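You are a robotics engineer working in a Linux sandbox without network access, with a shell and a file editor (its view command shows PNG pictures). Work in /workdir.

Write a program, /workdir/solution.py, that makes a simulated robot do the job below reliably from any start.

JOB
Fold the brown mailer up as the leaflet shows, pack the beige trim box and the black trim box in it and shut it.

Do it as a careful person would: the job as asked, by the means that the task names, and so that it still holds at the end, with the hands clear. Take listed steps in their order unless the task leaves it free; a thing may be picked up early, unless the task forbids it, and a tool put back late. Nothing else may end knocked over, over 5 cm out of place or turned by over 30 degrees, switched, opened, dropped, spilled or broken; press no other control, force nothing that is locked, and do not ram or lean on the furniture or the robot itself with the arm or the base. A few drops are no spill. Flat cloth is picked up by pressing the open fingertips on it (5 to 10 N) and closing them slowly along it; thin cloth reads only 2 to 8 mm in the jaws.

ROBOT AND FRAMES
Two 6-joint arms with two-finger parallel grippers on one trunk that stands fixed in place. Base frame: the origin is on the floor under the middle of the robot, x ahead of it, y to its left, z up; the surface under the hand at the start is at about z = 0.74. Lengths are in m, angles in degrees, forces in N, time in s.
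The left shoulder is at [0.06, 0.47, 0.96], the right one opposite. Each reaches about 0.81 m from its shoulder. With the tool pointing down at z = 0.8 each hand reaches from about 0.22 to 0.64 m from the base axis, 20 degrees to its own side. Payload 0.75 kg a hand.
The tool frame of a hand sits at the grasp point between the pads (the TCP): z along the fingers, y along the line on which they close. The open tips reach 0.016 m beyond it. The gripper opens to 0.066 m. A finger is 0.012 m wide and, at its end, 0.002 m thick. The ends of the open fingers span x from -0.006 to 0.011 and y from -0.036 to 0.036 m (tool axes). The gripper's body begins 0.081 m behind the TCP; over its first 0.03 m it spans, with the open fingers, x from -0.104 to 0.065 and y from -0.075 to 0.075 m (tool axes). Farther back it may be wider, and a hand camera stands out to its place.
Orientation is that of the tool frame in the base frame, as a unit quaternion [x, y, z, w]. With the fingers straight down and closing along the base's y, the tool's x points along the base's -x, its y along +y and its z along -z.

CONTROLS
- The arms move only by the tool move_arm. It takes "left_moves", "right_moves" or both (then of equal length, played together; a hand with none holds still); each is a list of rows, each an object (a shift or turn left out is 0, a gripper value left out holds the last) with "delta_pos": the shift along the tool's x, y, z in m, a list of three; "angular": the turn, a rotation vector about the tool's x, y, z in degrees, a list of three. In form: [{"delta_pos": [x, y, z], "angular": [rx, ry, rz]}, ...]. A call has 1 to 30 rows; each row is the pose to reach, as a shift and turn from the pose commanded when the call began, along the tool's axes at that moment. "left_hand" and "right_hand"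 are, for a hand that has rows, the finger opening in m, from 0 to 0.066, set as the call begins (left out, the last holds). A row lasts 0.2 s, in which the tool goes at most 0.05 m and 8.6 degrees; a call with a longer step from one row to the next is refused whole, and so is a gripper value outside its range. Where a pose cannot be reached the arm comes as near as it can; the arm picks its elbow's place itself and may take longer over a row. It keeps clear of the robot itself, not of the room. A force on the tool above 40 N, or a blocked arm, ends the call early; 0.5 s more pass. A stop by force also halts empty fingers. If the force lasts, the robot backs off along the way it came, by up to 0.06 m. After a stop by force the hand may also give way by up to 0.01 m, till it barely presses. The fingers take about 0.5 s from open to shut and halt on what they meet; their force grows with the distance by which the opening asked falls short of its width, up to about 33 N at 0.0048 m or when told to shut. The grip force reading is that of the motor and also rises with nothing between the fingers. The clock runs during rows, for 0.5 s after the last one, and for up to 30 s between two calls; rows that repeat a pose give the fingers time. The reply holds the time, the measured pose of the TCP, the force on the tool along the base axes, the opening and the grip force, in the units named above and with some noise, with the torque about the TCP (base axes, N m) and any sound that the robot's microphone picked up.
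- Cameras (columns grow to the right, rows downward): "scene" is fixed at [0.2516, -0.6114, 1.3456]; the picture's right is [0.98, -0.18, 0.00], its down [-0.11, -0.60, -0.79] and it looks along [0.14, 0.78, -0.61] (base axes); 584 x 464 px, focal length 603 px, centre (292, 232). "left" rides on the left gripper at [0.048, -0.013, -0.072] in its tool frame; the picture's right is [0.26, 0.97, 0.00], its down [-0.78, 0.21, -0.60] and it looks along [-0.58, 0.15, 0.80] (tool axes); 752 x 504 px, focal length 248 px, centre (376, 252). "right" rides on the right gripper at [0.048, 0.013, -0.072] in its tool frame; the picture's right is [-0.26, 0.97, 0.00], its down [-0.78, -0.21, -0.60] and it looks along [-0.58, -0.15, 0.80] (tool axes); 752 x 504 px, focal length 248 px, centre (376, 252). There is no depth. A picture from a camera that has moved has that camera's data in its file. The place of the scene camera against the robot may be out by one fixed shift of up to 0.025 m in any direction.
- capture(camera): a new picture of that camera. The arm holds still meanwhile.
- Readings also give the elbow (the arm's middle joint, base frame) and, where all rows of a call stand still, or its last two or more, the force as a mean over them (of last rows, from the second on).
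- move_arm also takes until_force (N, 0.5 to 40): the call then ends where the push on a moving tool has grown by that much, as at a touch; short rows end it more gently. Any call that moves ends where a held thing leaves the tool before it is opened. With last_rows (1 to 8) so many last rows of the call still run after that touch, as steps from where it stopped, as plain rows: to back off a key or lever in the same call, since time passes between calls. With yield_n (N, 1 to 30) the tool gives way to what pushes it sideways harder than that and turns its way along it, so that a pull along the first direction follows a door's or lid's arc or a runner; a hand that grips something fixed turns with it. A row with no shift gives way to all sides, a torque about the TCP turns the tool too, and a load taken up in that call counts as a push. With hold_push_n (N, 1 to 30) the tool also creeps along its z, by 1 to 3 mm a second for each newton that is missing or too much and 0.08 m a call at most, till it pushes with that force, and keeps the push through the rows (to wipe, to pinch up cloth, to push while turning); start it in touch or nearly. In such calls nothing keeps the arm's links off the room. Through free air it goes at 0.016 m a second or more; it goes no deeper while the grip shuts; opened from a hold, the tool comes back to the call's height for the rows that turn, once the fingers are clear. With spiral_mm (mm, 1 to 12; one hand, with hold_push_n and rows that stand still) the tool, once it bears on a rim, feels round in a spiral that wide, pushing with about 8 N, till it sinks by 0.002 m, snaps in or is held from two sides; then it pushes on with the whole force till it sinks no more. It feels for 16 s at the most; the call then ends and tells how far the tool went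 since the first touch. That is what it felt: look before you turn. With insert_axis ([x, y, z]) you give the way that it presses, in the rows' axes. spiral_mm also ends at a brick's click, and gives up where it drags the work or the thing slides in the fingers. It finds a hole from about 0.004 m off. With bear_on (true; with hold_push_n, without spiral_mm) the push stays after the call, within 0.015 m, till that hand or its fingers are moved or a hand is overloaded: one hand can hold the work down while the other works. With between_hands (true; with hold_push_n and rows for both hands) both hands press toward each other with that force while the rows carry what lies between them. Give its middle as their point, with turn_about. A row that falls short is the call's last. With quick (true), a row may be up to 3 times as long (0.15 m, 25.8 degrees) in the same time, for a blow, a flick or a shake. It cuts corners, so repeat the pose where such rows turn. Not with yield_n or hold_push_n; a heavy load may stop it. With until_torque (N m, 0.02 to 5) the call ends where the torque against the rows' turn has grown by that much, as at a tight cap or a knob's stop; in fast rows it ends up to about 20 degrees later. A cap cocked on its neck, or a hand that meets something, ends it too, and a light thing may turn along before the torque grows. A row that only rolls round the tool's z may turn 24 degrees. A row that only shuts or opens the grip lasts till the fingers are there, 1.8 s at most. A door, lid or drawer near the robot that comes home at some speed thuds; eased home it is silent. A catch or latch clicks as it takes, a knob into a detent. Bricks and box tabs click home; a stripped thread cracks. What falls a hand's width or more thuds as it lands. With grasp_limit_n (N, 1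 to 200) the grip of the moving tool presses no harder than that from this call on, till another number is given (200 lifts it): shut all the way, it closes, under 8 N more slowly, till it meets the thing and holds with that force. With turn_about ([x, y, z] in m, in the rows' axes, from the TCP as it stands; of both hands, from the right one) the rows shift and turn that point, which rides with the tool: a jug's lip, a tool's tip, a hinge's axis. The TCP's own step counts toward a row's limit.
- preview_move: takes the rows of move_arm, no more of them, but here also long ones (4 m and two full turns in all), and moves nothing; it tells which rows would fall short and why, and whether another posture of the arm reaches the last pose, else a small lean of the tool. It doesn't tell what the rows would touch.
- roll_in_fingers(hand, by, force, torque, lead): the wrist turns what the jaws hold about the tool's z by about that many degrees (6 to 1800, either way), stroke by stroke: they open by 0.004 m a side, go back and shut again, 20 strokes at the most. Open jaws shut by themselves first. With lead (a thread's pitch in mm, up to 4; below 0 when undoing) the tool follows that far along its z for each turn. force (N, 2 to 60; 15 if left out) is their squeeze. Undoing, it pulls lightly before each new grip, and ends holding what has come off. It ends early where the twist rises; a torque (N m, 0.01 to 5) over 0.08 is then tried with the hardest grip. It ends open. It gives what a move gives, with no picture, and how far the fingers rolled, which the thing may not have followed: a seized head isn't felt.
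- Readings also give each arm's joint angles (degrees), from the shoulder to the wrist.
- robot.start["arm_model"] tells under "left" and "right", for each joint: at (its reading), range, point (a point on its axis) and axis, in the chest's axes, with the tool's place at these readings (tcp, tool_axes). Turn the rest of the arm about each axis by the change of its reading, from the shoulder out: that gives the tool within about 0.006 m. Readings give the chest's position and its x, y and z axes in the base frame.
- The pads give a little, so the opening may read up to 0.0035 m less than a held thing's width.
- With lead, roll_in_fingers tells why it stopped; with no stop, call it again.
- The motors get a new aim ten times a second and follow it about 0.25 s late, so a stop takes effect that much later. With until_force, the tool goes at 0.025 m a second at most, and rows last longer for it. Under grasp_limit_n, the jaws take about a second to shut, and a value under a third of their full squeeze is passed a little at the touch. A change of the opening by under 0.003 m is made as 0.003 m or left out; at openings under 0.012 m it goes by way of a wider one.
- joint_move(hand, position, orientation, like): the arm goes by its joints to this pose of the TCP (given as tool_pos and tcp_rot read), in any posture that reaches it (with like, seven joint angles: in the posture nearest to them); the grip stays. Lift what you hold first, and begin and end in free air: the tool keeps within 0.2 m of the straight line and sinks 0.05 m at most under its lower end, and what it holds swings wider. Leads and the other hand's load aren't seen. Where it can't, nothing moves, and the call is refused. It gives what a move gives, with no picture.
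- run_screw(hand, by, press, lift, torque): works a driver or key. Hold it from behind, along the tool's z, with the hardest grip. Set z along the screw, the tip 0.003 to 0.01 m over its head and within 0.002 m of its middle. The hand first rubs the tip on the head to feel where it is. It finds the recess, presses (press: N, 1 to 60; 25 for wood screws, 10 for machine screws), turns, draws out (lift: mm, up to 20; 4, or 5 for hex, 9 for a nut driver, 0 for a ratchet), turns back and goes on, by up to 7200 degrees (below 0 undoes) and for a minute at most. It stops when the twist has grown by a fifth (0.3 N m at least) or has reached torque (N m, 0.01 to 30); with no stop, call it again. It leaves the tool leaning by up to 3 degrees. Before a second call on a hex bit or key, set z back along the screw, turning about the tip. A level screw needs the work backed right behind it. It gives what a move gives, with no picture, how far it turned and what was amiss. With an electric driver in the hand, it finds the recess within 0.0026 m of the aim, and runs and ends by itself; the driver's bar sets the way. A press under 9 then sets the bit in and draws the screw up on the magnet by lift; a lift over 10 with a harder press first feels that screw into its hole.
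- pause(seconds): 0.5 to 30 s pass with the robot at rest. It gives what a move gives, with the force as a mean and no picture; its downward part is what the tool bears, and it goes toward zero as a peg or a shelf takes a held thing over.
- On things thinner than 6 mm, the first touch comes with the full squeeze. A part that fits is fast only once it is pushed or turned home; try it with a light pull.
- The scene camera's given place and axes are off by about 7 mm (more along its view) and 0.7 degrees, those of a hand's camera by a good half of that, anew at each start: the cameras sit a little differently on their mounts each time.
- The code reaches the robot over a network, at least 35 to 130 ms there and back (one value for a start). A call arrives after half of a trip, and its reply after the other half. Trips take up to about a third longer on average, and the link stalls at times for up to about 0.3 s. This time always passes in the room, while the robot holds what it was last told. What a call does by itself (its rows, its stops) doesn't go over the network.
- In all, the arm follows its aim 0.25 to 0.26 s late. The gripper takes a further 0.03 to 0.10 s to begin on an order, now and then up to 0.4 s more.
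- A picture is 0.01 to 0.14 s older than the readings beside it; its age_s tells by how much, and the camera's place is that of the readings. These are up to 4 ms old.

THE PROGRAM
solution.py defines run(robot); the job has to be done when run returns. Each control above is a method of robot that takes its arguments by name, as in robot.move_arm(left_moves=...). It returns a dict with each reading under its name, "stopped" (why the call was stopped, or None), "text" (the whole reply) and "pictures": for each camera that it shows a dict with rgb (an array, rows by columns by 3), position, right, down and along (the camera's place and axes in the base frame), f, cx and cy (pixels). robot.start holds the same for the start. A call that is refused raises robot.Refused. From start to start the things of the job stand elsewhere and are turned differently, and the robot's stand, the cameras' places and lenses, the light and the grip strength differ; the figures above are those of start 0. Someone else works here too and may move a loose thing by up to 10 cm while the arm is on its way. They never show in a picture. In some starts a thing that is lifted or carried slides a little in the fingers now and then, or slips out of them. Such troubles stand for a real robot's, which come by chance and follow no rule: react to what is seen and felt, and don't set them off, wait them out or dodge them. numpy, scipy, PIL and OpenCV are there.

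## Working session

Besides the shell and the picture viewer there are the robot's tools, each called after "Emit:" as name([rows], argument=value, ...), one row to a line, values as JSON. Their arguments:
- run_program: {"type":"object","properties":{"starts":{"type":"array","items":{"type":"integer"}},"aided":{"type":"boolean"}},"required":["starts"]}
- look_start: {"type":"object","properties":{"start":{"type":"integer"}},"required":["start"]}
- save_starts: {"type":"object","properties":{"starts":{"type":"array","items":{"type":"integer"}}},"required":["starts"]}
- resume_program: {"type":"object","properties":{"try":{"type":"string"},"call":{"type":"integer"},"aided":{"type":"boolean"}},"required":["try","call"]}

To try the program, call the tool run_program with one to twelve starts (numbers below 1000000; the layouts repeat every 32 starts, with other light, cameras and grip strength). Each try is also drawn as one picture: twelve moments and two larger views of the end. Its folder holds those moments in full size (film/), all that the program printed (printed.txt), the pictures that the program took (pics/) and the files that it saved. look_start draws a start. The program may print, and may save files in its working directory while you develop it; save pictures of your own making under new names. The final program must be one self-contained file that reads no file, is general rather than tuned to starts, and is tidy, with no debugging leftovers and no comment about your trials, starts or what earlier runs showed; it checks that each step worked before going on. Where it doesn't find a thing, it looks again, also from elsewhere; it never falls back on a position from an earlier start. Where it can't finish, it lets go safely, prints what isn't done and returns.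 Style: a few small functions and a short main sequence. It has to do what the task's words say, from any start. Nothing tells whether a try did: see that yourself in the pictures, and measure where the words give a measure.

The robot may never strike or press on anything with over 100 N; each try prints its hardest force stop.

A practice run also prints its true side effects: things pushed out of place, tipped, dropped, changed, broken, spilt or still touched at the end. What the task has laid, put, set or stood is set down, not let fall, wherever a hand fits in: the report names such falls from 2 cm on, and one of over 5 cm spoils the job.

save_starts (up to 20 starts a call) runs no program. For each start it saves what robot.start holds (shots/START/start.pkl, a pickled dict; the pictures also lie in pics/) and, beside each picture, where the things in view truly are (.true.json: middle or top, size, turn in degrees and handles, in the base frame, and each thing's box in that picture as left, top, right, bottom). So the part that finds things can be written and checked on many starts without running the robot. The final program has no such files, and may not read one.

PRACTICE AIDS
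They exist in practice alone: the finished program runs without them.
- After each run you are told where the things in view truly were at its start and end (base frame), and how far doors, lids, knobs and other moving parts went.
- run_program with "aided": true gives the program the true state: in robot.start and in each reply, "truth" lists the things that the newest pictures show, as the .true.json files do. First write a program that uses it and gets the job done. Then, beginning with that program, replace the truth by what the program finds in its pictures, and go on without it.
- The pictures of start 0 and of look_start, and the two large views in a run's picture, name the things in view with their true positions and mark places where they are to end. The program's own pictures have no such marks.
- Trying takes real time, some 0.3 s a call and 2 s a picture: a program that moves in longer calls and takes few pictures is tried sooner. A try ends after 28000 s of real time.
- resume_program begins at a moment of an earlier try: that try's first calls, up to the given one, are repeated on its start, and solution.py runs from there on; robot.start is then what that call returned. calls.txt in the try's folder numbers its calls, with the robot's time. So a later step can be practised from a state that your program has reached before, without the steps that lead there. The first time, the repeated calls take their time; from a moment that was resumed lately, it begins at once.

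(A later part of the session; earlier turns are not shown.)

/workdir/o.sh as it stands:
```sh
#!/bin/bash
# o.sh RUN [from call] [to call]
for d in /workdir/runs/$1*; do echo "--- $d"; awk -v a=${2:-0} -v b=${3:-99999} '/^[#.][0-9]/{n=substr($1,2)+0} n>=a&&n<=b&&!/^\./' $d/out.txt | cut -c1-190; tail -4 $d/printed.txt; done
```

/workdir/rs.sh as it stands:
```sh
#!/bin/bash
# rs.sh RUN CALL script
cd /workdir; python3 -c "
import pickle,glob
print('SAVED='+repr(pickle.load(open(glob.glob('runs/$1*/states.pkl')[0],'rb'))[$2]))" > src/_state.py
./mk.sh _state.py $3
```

```bash
cd /workdir; cat src/c_arms.py
```

```text
# ---------------------------------------------------------------- moving

STIFFNESS = np.array([80, 230, 235, 50, 70, 28.0])  # of the joints, in N m / rad
FRICTION = np.array([0.27, 0.1, 0.45, 0.17, 0.18, 0.33])  # by how much each joint trails its aim
LOAD_FRICTION = np.array([0, 0.085, 0, 0, 0, 0])  # and how that grows with each N m that it bears
DOWN = np.array([[0, -1, 0], [-1, 0, 0], [0, 0, -1.0]])
NO_PUSH = (0, 0, 0)
OPEN = 66

# A fingertip's place, the tool's axes, the push to exert, and how far along the tool's y that fingertip lies.
Goal = namedtuple("Goal", "point axes push y", defaults=(NO_PUSH, 0))


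def tilted(lean=0, pitch=0, roll=0, swing=0):
    """Tool axes in the mailer's frame: the wrist leans to +u and pitches to -v; unrolled, the jaws shut along u."""
    return turn(z=swing) @ turn(x=pitch) @ turn(y=lean) @ DOWN @ turn(z=roll)


def fingertip(y=0):
    return np.array([2.5, y, 16])


def tool_at(goal):
    return frame(goal.point - goal.axes @ fingertip(goal.y), goal.axes)


def moved(where, goal):
    return Goal(place(where, goal.point), where[:3, :3] @ goal.axes, where[:3, :3] @ goal.push, goal.y)


def shifted(goal, u=0, v=0, w=0, push=NO_PUSH):
    return Goal(np.add(goal.point, (u, v, w)), goal.axes, push, goal.y)


def weight_moments(hand, joints):
    """The moment of the arm's own weight about each joint, in N m."""
    tool, points, axes = chain(hand, joints)
    masses = ((0.9, points[2], 2), (0.5, points[3], 3), (0.7, place(tool, (-15, 0, -105)), 6))
    return sum(0.00981 * kg * np.cross(at - points, axes)[:, 2] * (np.arange(6) < count) for kg, at, count in masses)


class Arm:
    """One arm: what is known of its errors, and where it was last sent."""

    def __init__(self, hand, start):
        self.hand, self.reading = hand, start
        self.zero = np.zeros(6)  # true joint angles less those read
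        self.mount = np.linalg.inv(self.read_tool()) @ camera_of(start["pictures"][hand])
        self.servo = np.tile([0, -0.4, 1], (6, 1))  # for each joint: offset, share of the weight, scale of the friction
        self.doubt = np.tile(np.diag([0.25, 0.15, 0.25]) ** 2, (6, 1, 1))
        self.heading = np.zeros(6)
        self.restart()

    def restart(self):
        self.sent, self.joints = self.read_tool(), self.read_joints()
        self.give, self.push = np.zeros(6), np.zeros(3)

    def read_tool(self):
        axes = Rotation.from_quat(self.reading[f"{self.hand}_tcp_rot"]).as_matrix()
        return frame(np.array(self.reading[f"{self.hand}_tool_pos"]) * 1000, axes)

    def read_joints(self):
        return np.delete(self.reading[f"{self.hand}_joint angles"], 2)

    def opening(self):
        return self.reading[f"{self.hand}_opening"] * 1000

    def tool(self):
        return chain(self.hand, self.read_joints() + self.zero)[0]

    def aim(self):
        return chain(self.hand, self.joints + self.zero)[0]

    def solve(self, tool):
        joints = joints_for(self.hand, tool)
        if joints is None:
            raise Missed(f"the {self.hand} hand cannot reach")
        return joints - self.zero

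    def between(self, goal, share):
        """The goal that lies this share of the way from the present aim to another."""
        aim = self.aim()
        axes = aim[:3, :3] @ turn(*turn_of(aim[:3, :3].T @ goal.axes) * share)
        point = place(aim, fingertip(goal.y))
        return Goal(point + (goal.point - point) * share, axes, self.push + (goal.push - self.push) * share, goal.y)

    def rows_needed(self, goal, step):
        aim = self.aim()
        distance = np.linalg.norm(goal.point - place(aim, fingertip(goal.y)))
        angle = np.linalg.norm(turn_of(aim[:3, :3].T @ goal.axes))
        return max(distance / step, angle / 6, np.linalg.norm(goal.push - self.push) / 3.5)

    def lag_terms(self):
        load = weight_moments(self.hand, self.joints)
        friction = self.heading * (FRICTION + LOAD_FRICTION * abs(load))
        return np.column_stack([np.ones(6), np.degrees(load / STIFFNESS), friction])

    def learn(self):
        """Learns from where the joints came to rest in free air (a Kalman filter for each)."""
        terms = self.lag_terms()
        self.doubt[:, 0, 0] += 0.1 ** 2
        spread = np.einsum("jab,jb->ja", self.doubt, terms)
        gain = spread / (np.sum(spread * terms, axis=1, keepdims=True) + 0.15 ** 2)
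        self.servo = self.servo + gain * np.clip(self.joints - self.read_joints(), -1.2, 1.2)[:, None]
        self.doubt = self.doubt - gain[:, :, None] * spread[:, None]
        self.joints = self.read_joints()

    def command(self, goal):
        """Advances the aim to a goal, and gives the pose to send for it, allowing for softness and friction."""
        joints = self.solve(tool_at(goal))
        _, points, axes = chain(self.hand, joints + self.zero)
        give = np.degrees(np.cross(axes, goal.point - points) @ goal.push / 1000 / STIFFNESS)
        self.heading = np.clip(self.heading + (joints + give - self.joints - self.give) / 0.12, -1, 1)
        self.joints, self.give, self.push = joints, give, goal.push
        return chain(self.hand, joints + give + np.sum(self.servo * self.lag_terms(), axis=1))[0]


class Robot:
    """Both arms. Goals are given in the frame `where`, which is the mailer's once that is found."""

    def __init__(self, robot):
        self.robot, self.where, self.clicks = robot, on_table(0, 0, -90), 0
        self.arms = {hand: Arm(hand, robot.start) for hand in HANDS}

    def call(self, control, **arguments):
        reply = getattr(self.robot, control)(**arguments)
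        self.clicks += reply["text"].count("click")
        for arm in self.arms.values():
            arm.reading = reply
        return reply

    def anchor(self):
        """Makes the commanded poses, from which all rows are counted, the measured ones."""
        for hand, arm in self.arms.items():
            arm.restart()
            with suppress(self.robot.Refused):
                self.call("joint_move", hand=hand, position=list(arm.sent[:3, 3] / 1000),
                          orientation=list(Rotation.from_matrix(arm.sent[:3, :3]).as_quat()),
                          like=list(arm.reading[f"{hand}_joint angles"]))

    def pause(self, seconds=1):
        self.call("pause", seconds=seconds)

    def picture(self, hand):
        arm = self.arms[hand]
        return View(self.robot.capture(camera=hand)["pictures"][hand], arm.tool() @ arm.mount)

    def tip(self, hand, y=0):
        """Where a fingertip truly is."""
        return place(np.linalg.inv(self.where) @ self.arms[hand].tool(), fingertip(y))

    def aim(self, hand, y=0):
        """The goal that a hand was last sent to, without its push."""
        aim = np.linalg.inv(self.where) @ self.arms[hand].aim()
        return Goal(place(aim, fingertip(y)), aim[:3, :3], NO_PUSH, y)

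    def within_reach(self, hand, goal):
        """The goal, with the wrist leant towards the shoulder as far as is needed to reach it."""
        home = place(np.linalg.inv(self.where), shoulder(hand))
        axis = unit(np.cross((0, 0, 1), home - goal.point))
        for angle in range(0, 46, 2):
            leant = goal._replace(axes=turn(*axis * angle) @ goal.axes)
            if np.linalg.norm(place(tool_at(leant), (0, 0, -HAND)) - home) < 580:
                break
        return leant

    def send(self, poses, opening=None, grip=200):
        arguments = {} if opening is None else {"grasp_limit_n": grip}
        for hand, part in poses.items():
            steps = np.linalg.inv(self.arms[hand].sent) @ part
            arguments[f"{hand}_moves"] = [{"delta_pos": list(step[:3, 3] / 1000), "angular": list(turn_of(step[:3, :3]))}
                                          for step in steps]
            if opening is not None:
                arguments[f"{hand}_hand"] = min(opening, OPEN) / 1000
        reply = self.call("move_arm", **arguments)
        if reply["stopped"]:
            self.anchor()
            raise Missed(reply["stopped"])
        for hand, part in poses.items():
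            self.arms[hand].sent = part[-1]

    def play(self, paths, step=30, **jaws):
        """Leads one or both hands in straight lines through their goals."""
        poses = {hand: [] for hand in paths}
        for goals in zip(*paths.values()):
            legs = [(self.arms[hand], moved(self.where, goal)) for hand, goal in zip(paths, goals)]
            count = int(max(arm.rows_needed(goal, step) for arm, goal in legs) + 0.999) or 1
            for arm, goal in legs:
                poses[arm.hand] += [arm.command(g) for g in [arm.between(goal, (i + 1) / count) for i in range(count)]]
        for first in range(0, max(map(len, poses.values())), 30):
            self.send({hand: poses[hand][first:first + 30] for hand in paths}, **jaws)

    def move(self, hand, *goals, **options):
        self.play({hand: goals}, **options)

    def jaws(self, hand, opening, grip=200):
        self.send({hand: [self.arms[hand].sent]}, opening, grip)

    def reach(self, hand, goal, **options):
        """Goes straight to a goal in free air, and corrects until the fingertip is there."""
        for _ in range(3):
            self.move(hand, goal, goal, **options)
            self.arms[hand].learn()
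            if np.linalg.norm(self.tip(hand, goal.y) - goal.point) < 1.8:
                break

    def travel(self, hand, *goals, **options):
        """Goes through free air, turning each joint evenly from goal to goal."""
        arm, way, back = self.arms[hand], [], np.linalg.inv(self.where)
        joints = arm.joints
        for goal in goals:
            target = arm.solve(tool_at(moved(self.where, goal)))
            for share in np.linspace(0, 1, int(abs(target - joints).max() / 4) + 2)[1:]:
                tool = back @ chain(hand, joints + (target - joints) * share + arm.zero)[0]
                way.append(Goal(place(tool, fingertip()), tool[:3, :3]))
            joints = target
        self.move(hand, *way, way[-1], step=35, **options)
        arm.learn()

    def press(self, hand, goal, force, above=60):
        """Comes down on a place with the shut fingers and stays pressing on it."""
        goal = self.within_reach(hand, goal)
        self.travel(hand, shifted(goal, w=above), opening=0)
        self.reach(hand, shifted(goal, w=10))
        self.move(hand, shifted(goal, w=-1), step=3)
        self.move(hand, shifted(goal, push=(0, 0, -force)))

    def lift(self, hand, height=100):
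        """Takes the push off and rises straight to a height."""
        here = self.aim(hand)._replace(point=self.tip(hand))
        self.move(hand, shifted(here, w=2), shifted(here, w=max(height - here.point[2], 5)))
```

```bash
cd /workdir; cat src/d_job.py src/e_steps.py src/dbg.py src/x1.py; cat src/mk.sh src/rs.sh src/o.sh
```

```text
# ---------------------------------------------------------------- keeping track

FLAT = dict.fromkeys(CREASES, 0.0)
CAMERA_SLACK = [1.5] * 3 + [0.3] * 3
# From where each hand looks at the flat blank to learn its errors: lean, pitch, roll, distance and the v aimed at.
SURVEY = ((0, 0, 0, 190, 40), (0, 25, 0, 170, 20), (25, -12, 30, 170, 60), (50, 15, 0, 180, 0), (50, 15, -90, 180, 30),
          (20, 0, -90, 170, 40), (10, 15, -135, 170, 20), (35, 10, 45, 160, -20), (40, 5, -45, 140, 30),
          (0, 0, -45, 130, 30), (15, 22, -90, 140, 20))
Sighting = namedtuple("Sighting", "hand joints camera whitener")


class Job(Robot):
    """The robot together with what it knows of the mailer and the table."""

    def __init__(self, robot):
        super().__init__(robot)
        self.mailer = dict(FLAT, x=340.0, y=100.0, yaw=-90.0)

    def believe(self, state):
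        self.mailer = state
        self.where = on_table(state["x"], state["y"], state["yaw"])

    def square(self, goal):
        """A goal given as if the mailer lay square before the robot."""
        square = on_table(np.clip(self.mailer["x"], 330, 375), self.mailer["y"], -90)
        return moved(np.linalg.inv(self.where) @ square, goal)

    def park(self, hand, *by_way_of):
        """Takes a hand to where it is out of the way and sees the whole mailer."""
        s = SIDE[hand]
        self.travel(hand, *by_way_of, self.square(Goal((s * 210, -70, 230), tilted(s * 15, 30, 0, s * 40))))

    def views(self):
        for hand in HANDS:
            self.jaws(hand, OPEN)
        return [self.picture(hand) for hand in HANDS]

    def look(self, **spread):
        """Finds the mailer anew from both parked hands."""
        spread = dict(x=15, y=15, yaw=5, **dict.fromkeys(CREASES, 3))
        views = self.views()
        guess = dict(self.mailer, **self.robot.true)
        match = Match(views, guess, spread, CAMERA_SLACK).refine()
        self.believe(dict(guess, **{k: match.state()[k] for k in ("x", "y", "yaw")}))
        self.robot.looked(match)

    def on(self, panel, u, v, w=0, **angles):
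        """Where a point of the flat blank lies now, or with some creases at other angles."""
        return place(folded({**self.mailer, **angles})[panel], (u, v, w))


def come_forward(job):
    """Brings both hands from wherever they start to before the robot."""
    job.anchor()
    for hand in HANDS:
        here = job.aim(hand)
        if here.point[0] > 250 and hand == "right":
            job.move(hand, *[Goal((u, 215, 260), here.axes) for u in (here.point[0], 200)])
    for hand in HANDS:
        job.park(hand)


def find_blank(job):
    views = job.views()
    match = Match(views, job.mailer, dict(x=60, y=100, yaw=25), [1.5] * 6).search()
    job.believe(match.state())


def sight_blank(job, hand):
    """Where a hand's camera is against the flat blank, if the blank shows well."""
    job.pause(0.5)
    match = Match([job.picture(hand)], job.mailer, {}, [20] * 3 + [4] * 3)
    for start in (match.scan, match.search):
        start().refine((30, 20, 12, 12, 7, 7, 4, 4, 3, 3, 2, 2))
        if match.share > 0.8 and match.count > 70:
            doubt = np.linalg.inv(match.weight)[-6:, -6:] + np.diag([0.3] * 3 + [0.06] * 3) ** 2
            return [Sighting(hand, job.arms[hand].read_joints(), np.linalg.inv(job.where) @ match.camera(0, match.best),
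                             np.linalg.inv(np.linalg.cholesky(doubt)))]
    return []


def fit_errors(job, sightings):
    """Fits the blank's place and each arm's joint and camera errors; True if they explain the sightings."""
    usual = np.tile([3] * 6 + [4] * 3 + [0.3] * 3, 2)

    def misfit(values):
        errors, back = dict(zip(HANDS, values[3:].reshape(2, 12))), np.linalg.inv(on_table(*values[:3]))
        parts = []
        for hand, joints, camera, whitener in sightings:
            tool = chain(hand, joints + errors[hand][:6])[0]
            gap = np.linalg.inv(camera) @ back @ tool @ job.arms[hand].mount @ nudge(errors[hand][6:])
            parts.append(whitener @ np.concatenate([gap[:3, 3], turn_of(gap[:3, :3])]))
        return np.concatenate(parts + [values[3:] / usual])

    start = np.concatenate([[job.mailer[name] for name in STATE[:3]], np.zeros(24)])
    fit = least_squares(misfit, start, loss="soft_l1", f_scale=2)
    job.robot.fitted(fit, sightings)
    if np.percentile(abs(fit.fun), 90) > 4:
        return False
    for arm, errors in zip(job.arms.values(), fit.x[3:].reshape(2, 12)):
        arm.zero, arm.mount = errors[:6], arm.mount @ nudge(errors[6:])
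    job.believe(dict(job.mailer, **dict(zip(STATE, fit.x[:3]))))
    return True


def calibrate(job):
    """Learns where the fingertips and cameras truly are, from pictures of the flat blank."""
    for _ in range(3):
        find_blank(job)
        for hand in HANDS:
            job.park(hand)
        sightings = []
        for hand, s in SIDE.items():
            for lean, pitch, roll, distance, v in SURVEY:
                axes = tilted(s * lean, pitch, s * roll)
                job.travel(hand, job.within_reach(hand, job.square(Goal((0, v, 0) - distance * axes[:, 2], axes))))
                sightings += sight_blank(job, hand)
            job.park(hand)
            sightings += sight_blank(job, hand)
        if all(sum(one.hand == hand for one in sightings) >= 7 for hand in HANDS) and fit_errors(job, sightings):
            return
    raise Stuck("the flat mailer was not found")


# ---------------------------------------------------------------- laying the blank square

def drag(job, target):
    """Slides the flat blank towards a place (x, y, yaw) under a fingertip of each hand."""
    start, paths = np.array([job.mailer[name] for name in STATE[:3]]), {}
    for hand, s in SIDE.items():
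        spot = min(((s * 150, 25, CARD), (s * 110, 85, CARD), (s * 105, 180, CARD)),
                   key=lambda spot: abs(place(job.where, spot)[0] - 350))
        axes = job.square(Goal(spot, tilted(s * 15))).axes
        job.press(hand, Goal(spot, axes), 5)
        points = [place(np.linalg.inv(job.where) @ on_table(*start + (target - start) * share), spot)
                  for share in np.linspace(0, 1.1, 5)]
        paths[hand] = [job.within_reach(hand, Goal(b, axes, unit(b - a) * 2.5 + (0, 0, -5)))
                       for a, b in zip(points, points[1:])]
    job.play(paths, step=20)
    job.mailer.update(zip(STATE, target))
    for hand in HANDS:
        job.lift(hand, 60)
        job.park(hand)


# ---------------------------------------------------------------- front and back walls

def prick_up(job, hand, edge, v, press, grip, angle):
    """Catches a flat panel's edge with one fingertip and tips it up about the other, so that a finger fits under."""
    s = SIDE[hand]
    level = Goal((s * (edge - 45), v, 0), tilted(s * 2.3), NO_PUSH, s * 17)
    job.travel(hand, shifted(level, w=60), opening=OPEN)
    job.reach(hand, shifted(level, w=10))
    job.move(hand, level, step=3)
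    job.move(hand, shifted(level, w=2, push=(0, 0, -press)))
    job.jaws(hand, 0, grip)
    opening = job.arms[hand].opening()
    pivot = job.aim(hand, s * opening / 2)
    tipped = pivot._replace(axes=tilted(s * (2.3 - angle)), push=(0, 0, -press))
    job.move(hand, tipped)
    job.pause()
    job.move(hand, shifted(tipped, w=2), opening=opening + 4)
    job.move(hand, shifted(pivot, w=45))


def slip_under(job, e, swing, holder):
    """Holds the base down and slips a left finger under the ear and on under the back (e = 1) or front wall."""
    axes = tilted(-60, 0, 0, swing)
    job.travel("left", Goal((-170, e * 92, 45), axes, NO_PUSH, 33), opening=OPEN)
    job.press("right", holder, 25)
    job.reach("left", Goal((-142, e * 92, 10), axes, NO_PUSH, 33))
    job.move("left", Goal((-110, e * 95, 5), axes, NO_PUSH, 33), step=8)
    job.move("left", *[Goal((u, e * 96, w), axes, (push, 0, 0), 33)
                       for u, w, push in ((-95, 3, 0), (-87, 3, 2), (-80, 4, 4), (-74, 7, 4))], step=3)


def outside_wall(e, angle, u, r, gap=0):
    """A point r up the back (e = 1) or front wall, gap off its outer face, and the way that folds the wall."""
    inwards = np.array([0, -e * sin(angle), cos(angle)])
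    return np.array([u, e * (54.1 + r * cos(angle)), 1.3 + r * sin(angle)]) - inwards * (1.3 + gap), inwards


def lift_back(job):
    def at(angle, u=-75, r=40, force=0):
        point, inwards = outside_wall(1, angle, u, r)
        push = inwards * force + (2 * (force and angle < 50), 0, 0)
        return Goal(point, tilted(-60, 0, angle, -12 * sin(angle) ** 3), push, 33)

    slip_under(job, 1, 0, Goal((10, -10, CARD), tilted(27, 0, -63, -30)))
    job.move("left", *[at(angle, force=3) for angle in (20, 30, 45, 60, 75, 90, 98)], step=4)
    job.pause()
    job.move("left", *[at(angle, -78, 38) for angle in (80, 60, 48)], at(45, -165, 42))
    job.lift("right")
    job.park("right")
    job.park("left", Goal((-200, 40, 120), tilted(-45)))


def fold_front(job):
    def at(angle, u, lean, swing=0, force=0):
        point, inwards = outside_wall(-1, angle, u, 44, 6 * sin(angle))
        return Goal(point, tilted(-lean, 0, 0, swing), inwards * force + (2 * (force and angle < 50), 0, 0), 33)

    slip_under(job, -1, -8, Goal((45, 20, CARD), tilted(27)))
    sweep = ((20, -74, 60, -8), (30, -73, 60, -6), (45, -72, 58, -2), (60, -72, 55), (75, -72, 52), (88, -72, 50))
    job.move("left", *[at(*key, force=3) for key in sweep], step=4)
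    job.move("left", at(60, -72, 50), at(30, -68, 50), at(30, -20, 50))
    job.move("left", *[at(angle, -20, 50, force=4) for angle in (60, 90, 105, 120, 135, 148, 156)], step=6)
    job.pause(2)
    job.move("left", *[at(angle, -20, 50) for angle in (130, 110, 90, 65)], Goal((-60, -85, 90), tilted(-45), NO_PUSH, 33))
    job.lift("right")
    job.park("right")
    job.park("left")


def fold_back(job):
    """Pushes the lid over from behind, then slides down it and folds the back wall well past upright."""
    def at(angle, u, r, gap, lean, pitch=0, force=0):
        point, inwards = outside_wall(1, angle, u, r, gap)
        return Goal(point, tilted(-lean, pitch), inwards * force)

    job.press("right", Goal((146, 0, CARD), tilted(30, 0, 90)), 22)
    rest = job.mailer["back"]
    job.travel("left", Goal((-190, 0, 130), tilted(-50)), at(rest, -165, 190, 45, 70), opening=0)
    over = [at(65, -45, 190, 15, 68), at(90, -45, 190, 9, 60), at(115, -35, 180, 4, 48), at(130, -25, 150, 2, 38)]
    down = [at(132, -20, 100, 1, 32, -8, 1), at(135, -20, 50, 1, 28, -15, 3), at(146, -20, 45, 1, 28, -10, 4),
            at(156, -20, 45, 1, 28, -5, 4)]
    job.move("left", at(rest, -45, 190, 45, 70), *over, step=15)
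    job.move("left", *down, step=8)
    job.pause(2)
    job.move("left", at(135, -20, 50, 1, 28, -15), at(128, -20, 100, 1, 32, -8), *over[:0:-1],
             at(72, -45, 190, 20, 65), at(72, -170, 190, 20, 65), step=20)
    job.park("left", Goal((-200, 0, 170), tilted(-50)))
    job.lift("right")
    job.park("right")


# ---------------------------------------------------------------- ears

def fold_ear(job, hand, wall, top=160):
    s, e, ear = SIDE[hand], 1 if wall == "back" else -1, f"{hand} {wall} ear"

    def at(angle, gap, r=36, height=22, force=0):
        axes = tilted(s * 50, 0, 0, -s * 8 * (angle > 120)) if e > 0 else tilted(s * 50, 0, -s * 30)
        panel = folded({**job.mailer, ear: angle})[ear]
        return Goal(place(panel, (s * (85 + r), e * (54.1 + height), -gap)), axes, panel[:3, 2] * force)

    start = min(job.mailer[ear], 60) - 15
    job.travel(hand, Goal((s * 180, e * 60, 90), at(0, 0).axes), at(start, 15, 70, 40), opening=0)
    job.move(hand, at(start, 15, height=30), *[at(angle, 4.5, force=2) for angle in np.linspace(start + 15, top, 11)], step=8)
    job.pause()
    job.move(hand, *[at(angle, 5) for angle in (130, 110, 90, 60)], Goal((s * 165, e * 30, 75), at(0, 0).axes))


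def hold_base(job, hand):
    s = SIDE[hand]
    job.press(hand, Goal((s * 28, 0, CARD), tilted(s * 23, 0, s * 90, -s * 40)), 20, above=110)


def fold_ears(job, hand):
    hold_base(job, OTHER[hand])
    for wall in ("back", "front"):
        fold_ear(job, hand, wall)
    job.park(hand)
    job.lift(OTHER[hand], 115)
    job.park(OTHER[hand])


# ---- development harness
import pickle, sys, time
from scipy.ndimage import distance_transform_edt
np.set_printoptions(suppress=True,precision=2,linewidth=200)
_f=open('out.txt','w')
def log(*a): print(*a,file=_f,flush=True)
def fmt(v,n=0): return '('+' '.join(f'{x:.{n}f}'.replace('-0','0') if abs(x)<.5*10**-n else f'{x:.{n}f}' for x in v)+')'
NAMES={'front wall':'front','back wall':'back','lid':'lid','tuck flap':'tuck'}
for _s in HANDS:
    for _k,_v in {'front ear':'front ear','back ear':'back ear','outer wall':'outer','wall top':'top','inner wall':'inner','lid wing':'wing'}.items(): NAMES[f'{_s} {_k}']=f'{_s} {_v}'
def short(n): return n if ' ' not in n else ''.join(w[0] for w in n.split()[1:-1])+n.split()[-1]+n[0].upper()
def _prism(secs,step=6):
    out=[]
    for (z0,*a),(z1,*b) in zip(secs,secs[1:]):
        for t in np.linspace(0,1,int(abs(z1-z0)/step)+2):
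            x0,x1,y0,y1=np.array(a)*(1-t)+np.array(b)*t; X,Y=np.meshgrid(np.linspace(x0,x1,int(abs(x1-x0)/step)+2),np.linspace(y0,y1,int(abs(y1-y0)/step)+2)); m=np.ones(X.shape,bool)
            if 0<t<1: m[1:-1,1:-1]=0
            out.append(np.c_[X[m],Y[m],X[m]*0+z0+(z1-z0)*t])
    return np.vstack(out)
_FING=_prism([(16,-3.5,8.5,0,2),(-40,-21,25,5,24),(-60,-26,28,6,27),(-81,-18,20,6,26)])
_PARTS={'rail':_prism([(-81,-28,28,-76,76),(-105,-28,28,-76,76)]),'body':_prism([(-105,-38,22,-25,25),(-165,-38,25,-32,32),(-225,-25,25,-35,35)],9),'d405':_prism([(-98,-104,-80,-25,25),(-122,-112,-40,-25,25),(-142,-85,-40,-25,25)])}
_CAM=_prism([(-72,50,62,-10,10),(-84,25,67,-12,12),(-95,25,58,-12,12)])
_SDF={}
for _n,_p in PANELS.items():
    _m=np.zeros((700,700),'u1'); cv2.fillPoly(_m,[np.round(np.array(_p.outline)+350).astype('i4')],1); _SDF[_n]=distance_transform_edt(1-_m).astype('f4')
def handpts(h,tool,g):
    d=dict(_PARTS,cam=_CAM+[0,13*SIDE[h],0],fing=np.vstack([(_FING+[0,g/2,0])*[1,k,1] for k in (1,-1)])); return {k:place(tool,v) for k,v in d.items()}
def gap(pts,F):
    best=(99,'')
    for n,w in F.items():
        q=(pts-w[:3,3])@w[:3,:3]; q=q[abs(q[:,2]-1.3)<15]
        if len(q):
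            i=np.clip(np.round(q[:,:2]+350).astype(int),0,699); best=min(best,(np.hypot(_SDF[n][i[:,1],i[:,0]],np.maximum(abs(q[:,2]-1.3)-1.3,0)).min(),n))
    return best
def near(h,tools,g,state,fingers,other=None,edge=None):
    F=panel_frames([state.get(k,0) for k in STATE]); o={}
    for tool in tools:
        d=handpts(h,tool,g); a=np.vstack(list(d.values()))
        for k,v in d.items():
            if k=='fing' and not fingers: continue
            t,n=min(gap(v,F),(v[:,2].min()-740,'table')); o[f'{k}/{short(n)}']=min(t,o.get(f'{k}/{short(n)}',99))
        o['trunk']=min(o.get('trunk',99),np.linalg.norm(np.maximum(a[:,[0,2]]-[170,840],0),axis=1).min()-8)
        if edge: o['rack']=min(o.get('rack',99),np.hypot(np.maximum(385-a[:,0],0),np.maximum(a[:,1]-edge+18,0)).min()-8)
        if other is not None: o['hand']=min(o.get('hand',99),other.query(a[::4],distance_upper_bound=40)[0].min()-10)
    return ' '.join(f'{k}:{v:.0f}' for k,v in o.items() if v<(7 if fingers else 3))
class Spy:
    def __init__(s,robot):
        s._r=robot; s.start=robot.start; s.Refused=robot.Refused; s.n=0; s.job=None; s.true={}; s.shown={}; s.boxes=[]; s.tilt=0; s.pics=[]; s.states={}; s.seen=set(); s.rows={h:[] for h in HANDS}; s.gauge=np.zeros(3); s.bad=0
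        s.upd(robot.start)
        if 'SAVED' in globals(): s.start=dict(s.start,pictures={h:dict(right=[1,0,0],down=[0,1,0],along=[0,0,1],position=[0,0,0]) for h in HANDS})
    def upd(s,r):
        if 'truth' in r: s.seen=set()
        for t in r.get('truth',[]):
            if t['name']=='brown mailer': s.true.update(x=t['centre'][0]*1000,y=t['centre'][1]*1000,yaw=t['yaw']); s.tilt=t['tilt']; s.seen|={'x','y','yaw'}
            if t['name']=='trim box': s.boxes=[b for b in r['truth'] if b['name']=='trim box']
            if 'now' in t and t['name'][13:] in NAMES: s.true[NAMES[t['name'][13:]]]=t['now']; s.seen.add(NAMES[t['name'][13:]])
    def changes(s):
        now=dict(s.true,tilt=s.tilt); o={k:v for k,v in now.items() if abs(v-s.shown.get(k,0))>1.4}; s.shown.update(o)
        return ' '.join(f'{short(k)}={v:.0f}' for k,v in o.items())
    def who(s):
        f=sys._getframe(2); o=[]
        while f:
            if f.f_code.co_name not in ('call','send','play','move','picture','pause','<module>','<lambda>','run','main') and f.f_code.co_filename==sys._getframe().f_code.co_filename: o.append(f.f_code.co_name)
            f=f.f_back
        return '<'.join(o[:2])
    def extra(s,r): return [l for l in r['text'].split('\n') if l and not any(l.startswith(p) for p in ('t:','left_','right_','chest','left joints','right joints','stops so'))]
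    def state(s):
        if not s.true: return s.job.mailer
        return {**s.job.mailer,**s.true,**{k:s.true[k]+d for k,d in zip(STATE,s.gauge)}}
    def move_arm(s,**k):
        from scipy.spatial import cKDTree
        r=s._r.move_arm(**k); s.n+=1; s.upd(r); b=s.job; who=s.who()
        for a in b.arms.values(): a.reading=r
        for h in HANDS:
            if h+'_moves' not in k: continue
            a=b.arms[h]; y=getattr(a,'y',0); tip=b.tip(h,y); g=a.opening(); n=len(k[h+'_moves']); rows,s.rows[h]=s.rows[h][:n],s.rows[h][n:]
            e=tip-place(np.linalg.inv(b.where)@(rows[-1][0] if rows else a.aim()),fingertip(y)); free=who.startswith('travel'); o=b.arms[OTHER[h]]
            c=near(h,[t for t,_ in rows[::2]]+[a.tool()] if free else [a.tool()],g,s.state(),free,cKDTree(np.vstack(list(handpts(o.hand,o.tool(),o.opening()).values()))[::3]),getattr(b,'edge',None))
            Q=np.array([q for _,q in rows]+[a.joints]); lim=Q[:,4].min()<10 or Q[:,4].max()>122 or abs(Q[:,[3,5]]).max()>170 or Q[:,1].min()<-100
            ch=s.changes(); ex=s.extra(r); dull=not(c or lim or ch or ex) and who.split('<')[0] in ('travel','reach','lift','jaws','press') and (np.linalg.norm(e)<6 or 'press' in who)
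            log(f'{"." if dull else "#"}{s.n}',who,h[0],fmt(tip),'e'+fmt(e),*([] if free else ['F'+fmt(b.where[:3,:3].T@r[h+'_wrist_force'])]),*(['g%.1f'%g] if 1<g<65.5 else []),*(['q'+fmt(Q[:,3:].min(0))+fmt(Q[:,3:].max(0))] if lim else []),*ex,ch,*(['|',c] if c else []))
        return r
    def pause(s,**k):
        r=s._r.pause(**k); s.n+=1; s.upd(r); o=s.extra(r)+[s.changes()]
        if any(o): log(f'#{s.n} pause',*o)
        return r
    def joint_move(s,**k):
        r=s._r.joint_move(**k); s.n+=1; s.upd(r); s.rows={h:[] for h in HANDS}; return r
    def capture(s,camera):
        r=s._r.capture(camera=camera); s.n+=1; s.upd(r); p=r['pictures'][camera]; a=s.job.arms.get(camera)
        s.pics.append(dict(n=s.n,who=s.who(),h=camera,jpg=cv2.imencode('.png',p['rgb'])[1],pic={k:v for k,v in p.items() if k!='rgb'},true=dict(s.true),seen=set(s.seen),tilt=s.tilt,boxes=s.boxes,belief=dict(s.job.mailer),gauge=s.gauge,
            **(dict(q=a.read_joints(),camera=a.tool()@a.mount,mount=a.mount,opening=a.opening()) if a else {})))
        return r
    def looked(s,m):
        st=m.state(); t=s.state(); log(f'#{s.n} look share {m.share:.2f} n {m.count}',fmt([st[k] for k in STATE[:3]]),'err',fmt([st[k]-t[k] for k in STATE[:3]],1),*[f'{short(k)}:{st[k]:.0f}/{t[k]:.0f}' for k in CREASES if abs(st[k]-t[k])>4],s.changes())
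    def fitted(s,fit,S):
        if s.true: s.gauge=fit.x[:3]-[s.true[k] for k in STATE[:3]]
        log('calibration',[sum(x.hand==h for x in S) for h in HANDS],'p90 %.1f'%np.percentile(abs(fit.fun),90),'gauge',fmt(s.gauge,1),fmt(fit.x[3:12],1),fmt(fit.x[15:24],1))
    def keep(s,tag=''):
        j=s.job; d={k:v for k,v in j.__dict__.items() if k!='robot'}; d['arms']={h:dict(a.__dict__,reading=None) for h,a in j.arms.items()}
        s.states[s.n]=pickle.dumps((d,s.true,s.n,s.gauge)); log(f'== {s.n} {tag}',' '.join(f'{short(k)}={v:.0f}' for k,v in s.true.items() if abs(v)>2.5))
    def load(s,j):
        s.job=j
        if 'SAVED' in globals():
            d,t,s.n,s.gauge=pickle.loads(SAVED); s.true={**t,**s.true}; s.shown=dict(s.true); arms=d.pop('arms'); j.__dict__.update(d)
            for h in HANDS: j.arms[h].__dict__.update(arms[h]); j.arms[h].reading=s.start
    def save(s):
        pickle.dump(s.states,open('states.pkl','wb')); pickle.dump(s.pics,open('pics.pkl','wb'))
_command=Arm.command
def _cmd(self,goal):
    self.y=goal.y; r=_command(self,goal); SPY.rows[self.hand].append((self.aim(),self.joints)); return r
Arm.command=_cmd
def run(robot):
    global SPY
    SPY=Spy(robot); job=Job(SPY); SPY.load(job)
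    try: main(job)
    except Missed as e: log('MISSED',e)
    finally: SPY.keep('end'); SPY.save()
def do(job,f,*a,look=True):
    f(job,*a)
    if look: job.look()
    SPY.keep(f.__name__+str(a or ''))
def main(job):
    come_forward(job); calibrate(job); do(job,lambda j:0)
    target=np.array([350,70,-90.])
    for _ in range(4):
        if np.all(abs(np.array([job.mailer[k] for k in STATE[:3]])-target)<(10,12,4)): break
        do(job,drag,target)
    prick_up(job,'right',217.5,0,22,13,36); job.park('right')
    prick_up(job,'left',217.5,0,22,13,40); prick_up(job,'left',133.5,-80,16,8,38); prick_up(job,'left',133.5,82,16,8,38); job.park('left'); do(job,lambda j:0)
    do(job,lift_back); do(job,fold_front); do(job,fold_back); do(job,fold_ears,'right'); do(job,fold_ears,'left')cat: src/mk.sh: No such file or directory
cat: src/rs.sh: No such file or directory
cat: src/o.sh: No such file or directory
```

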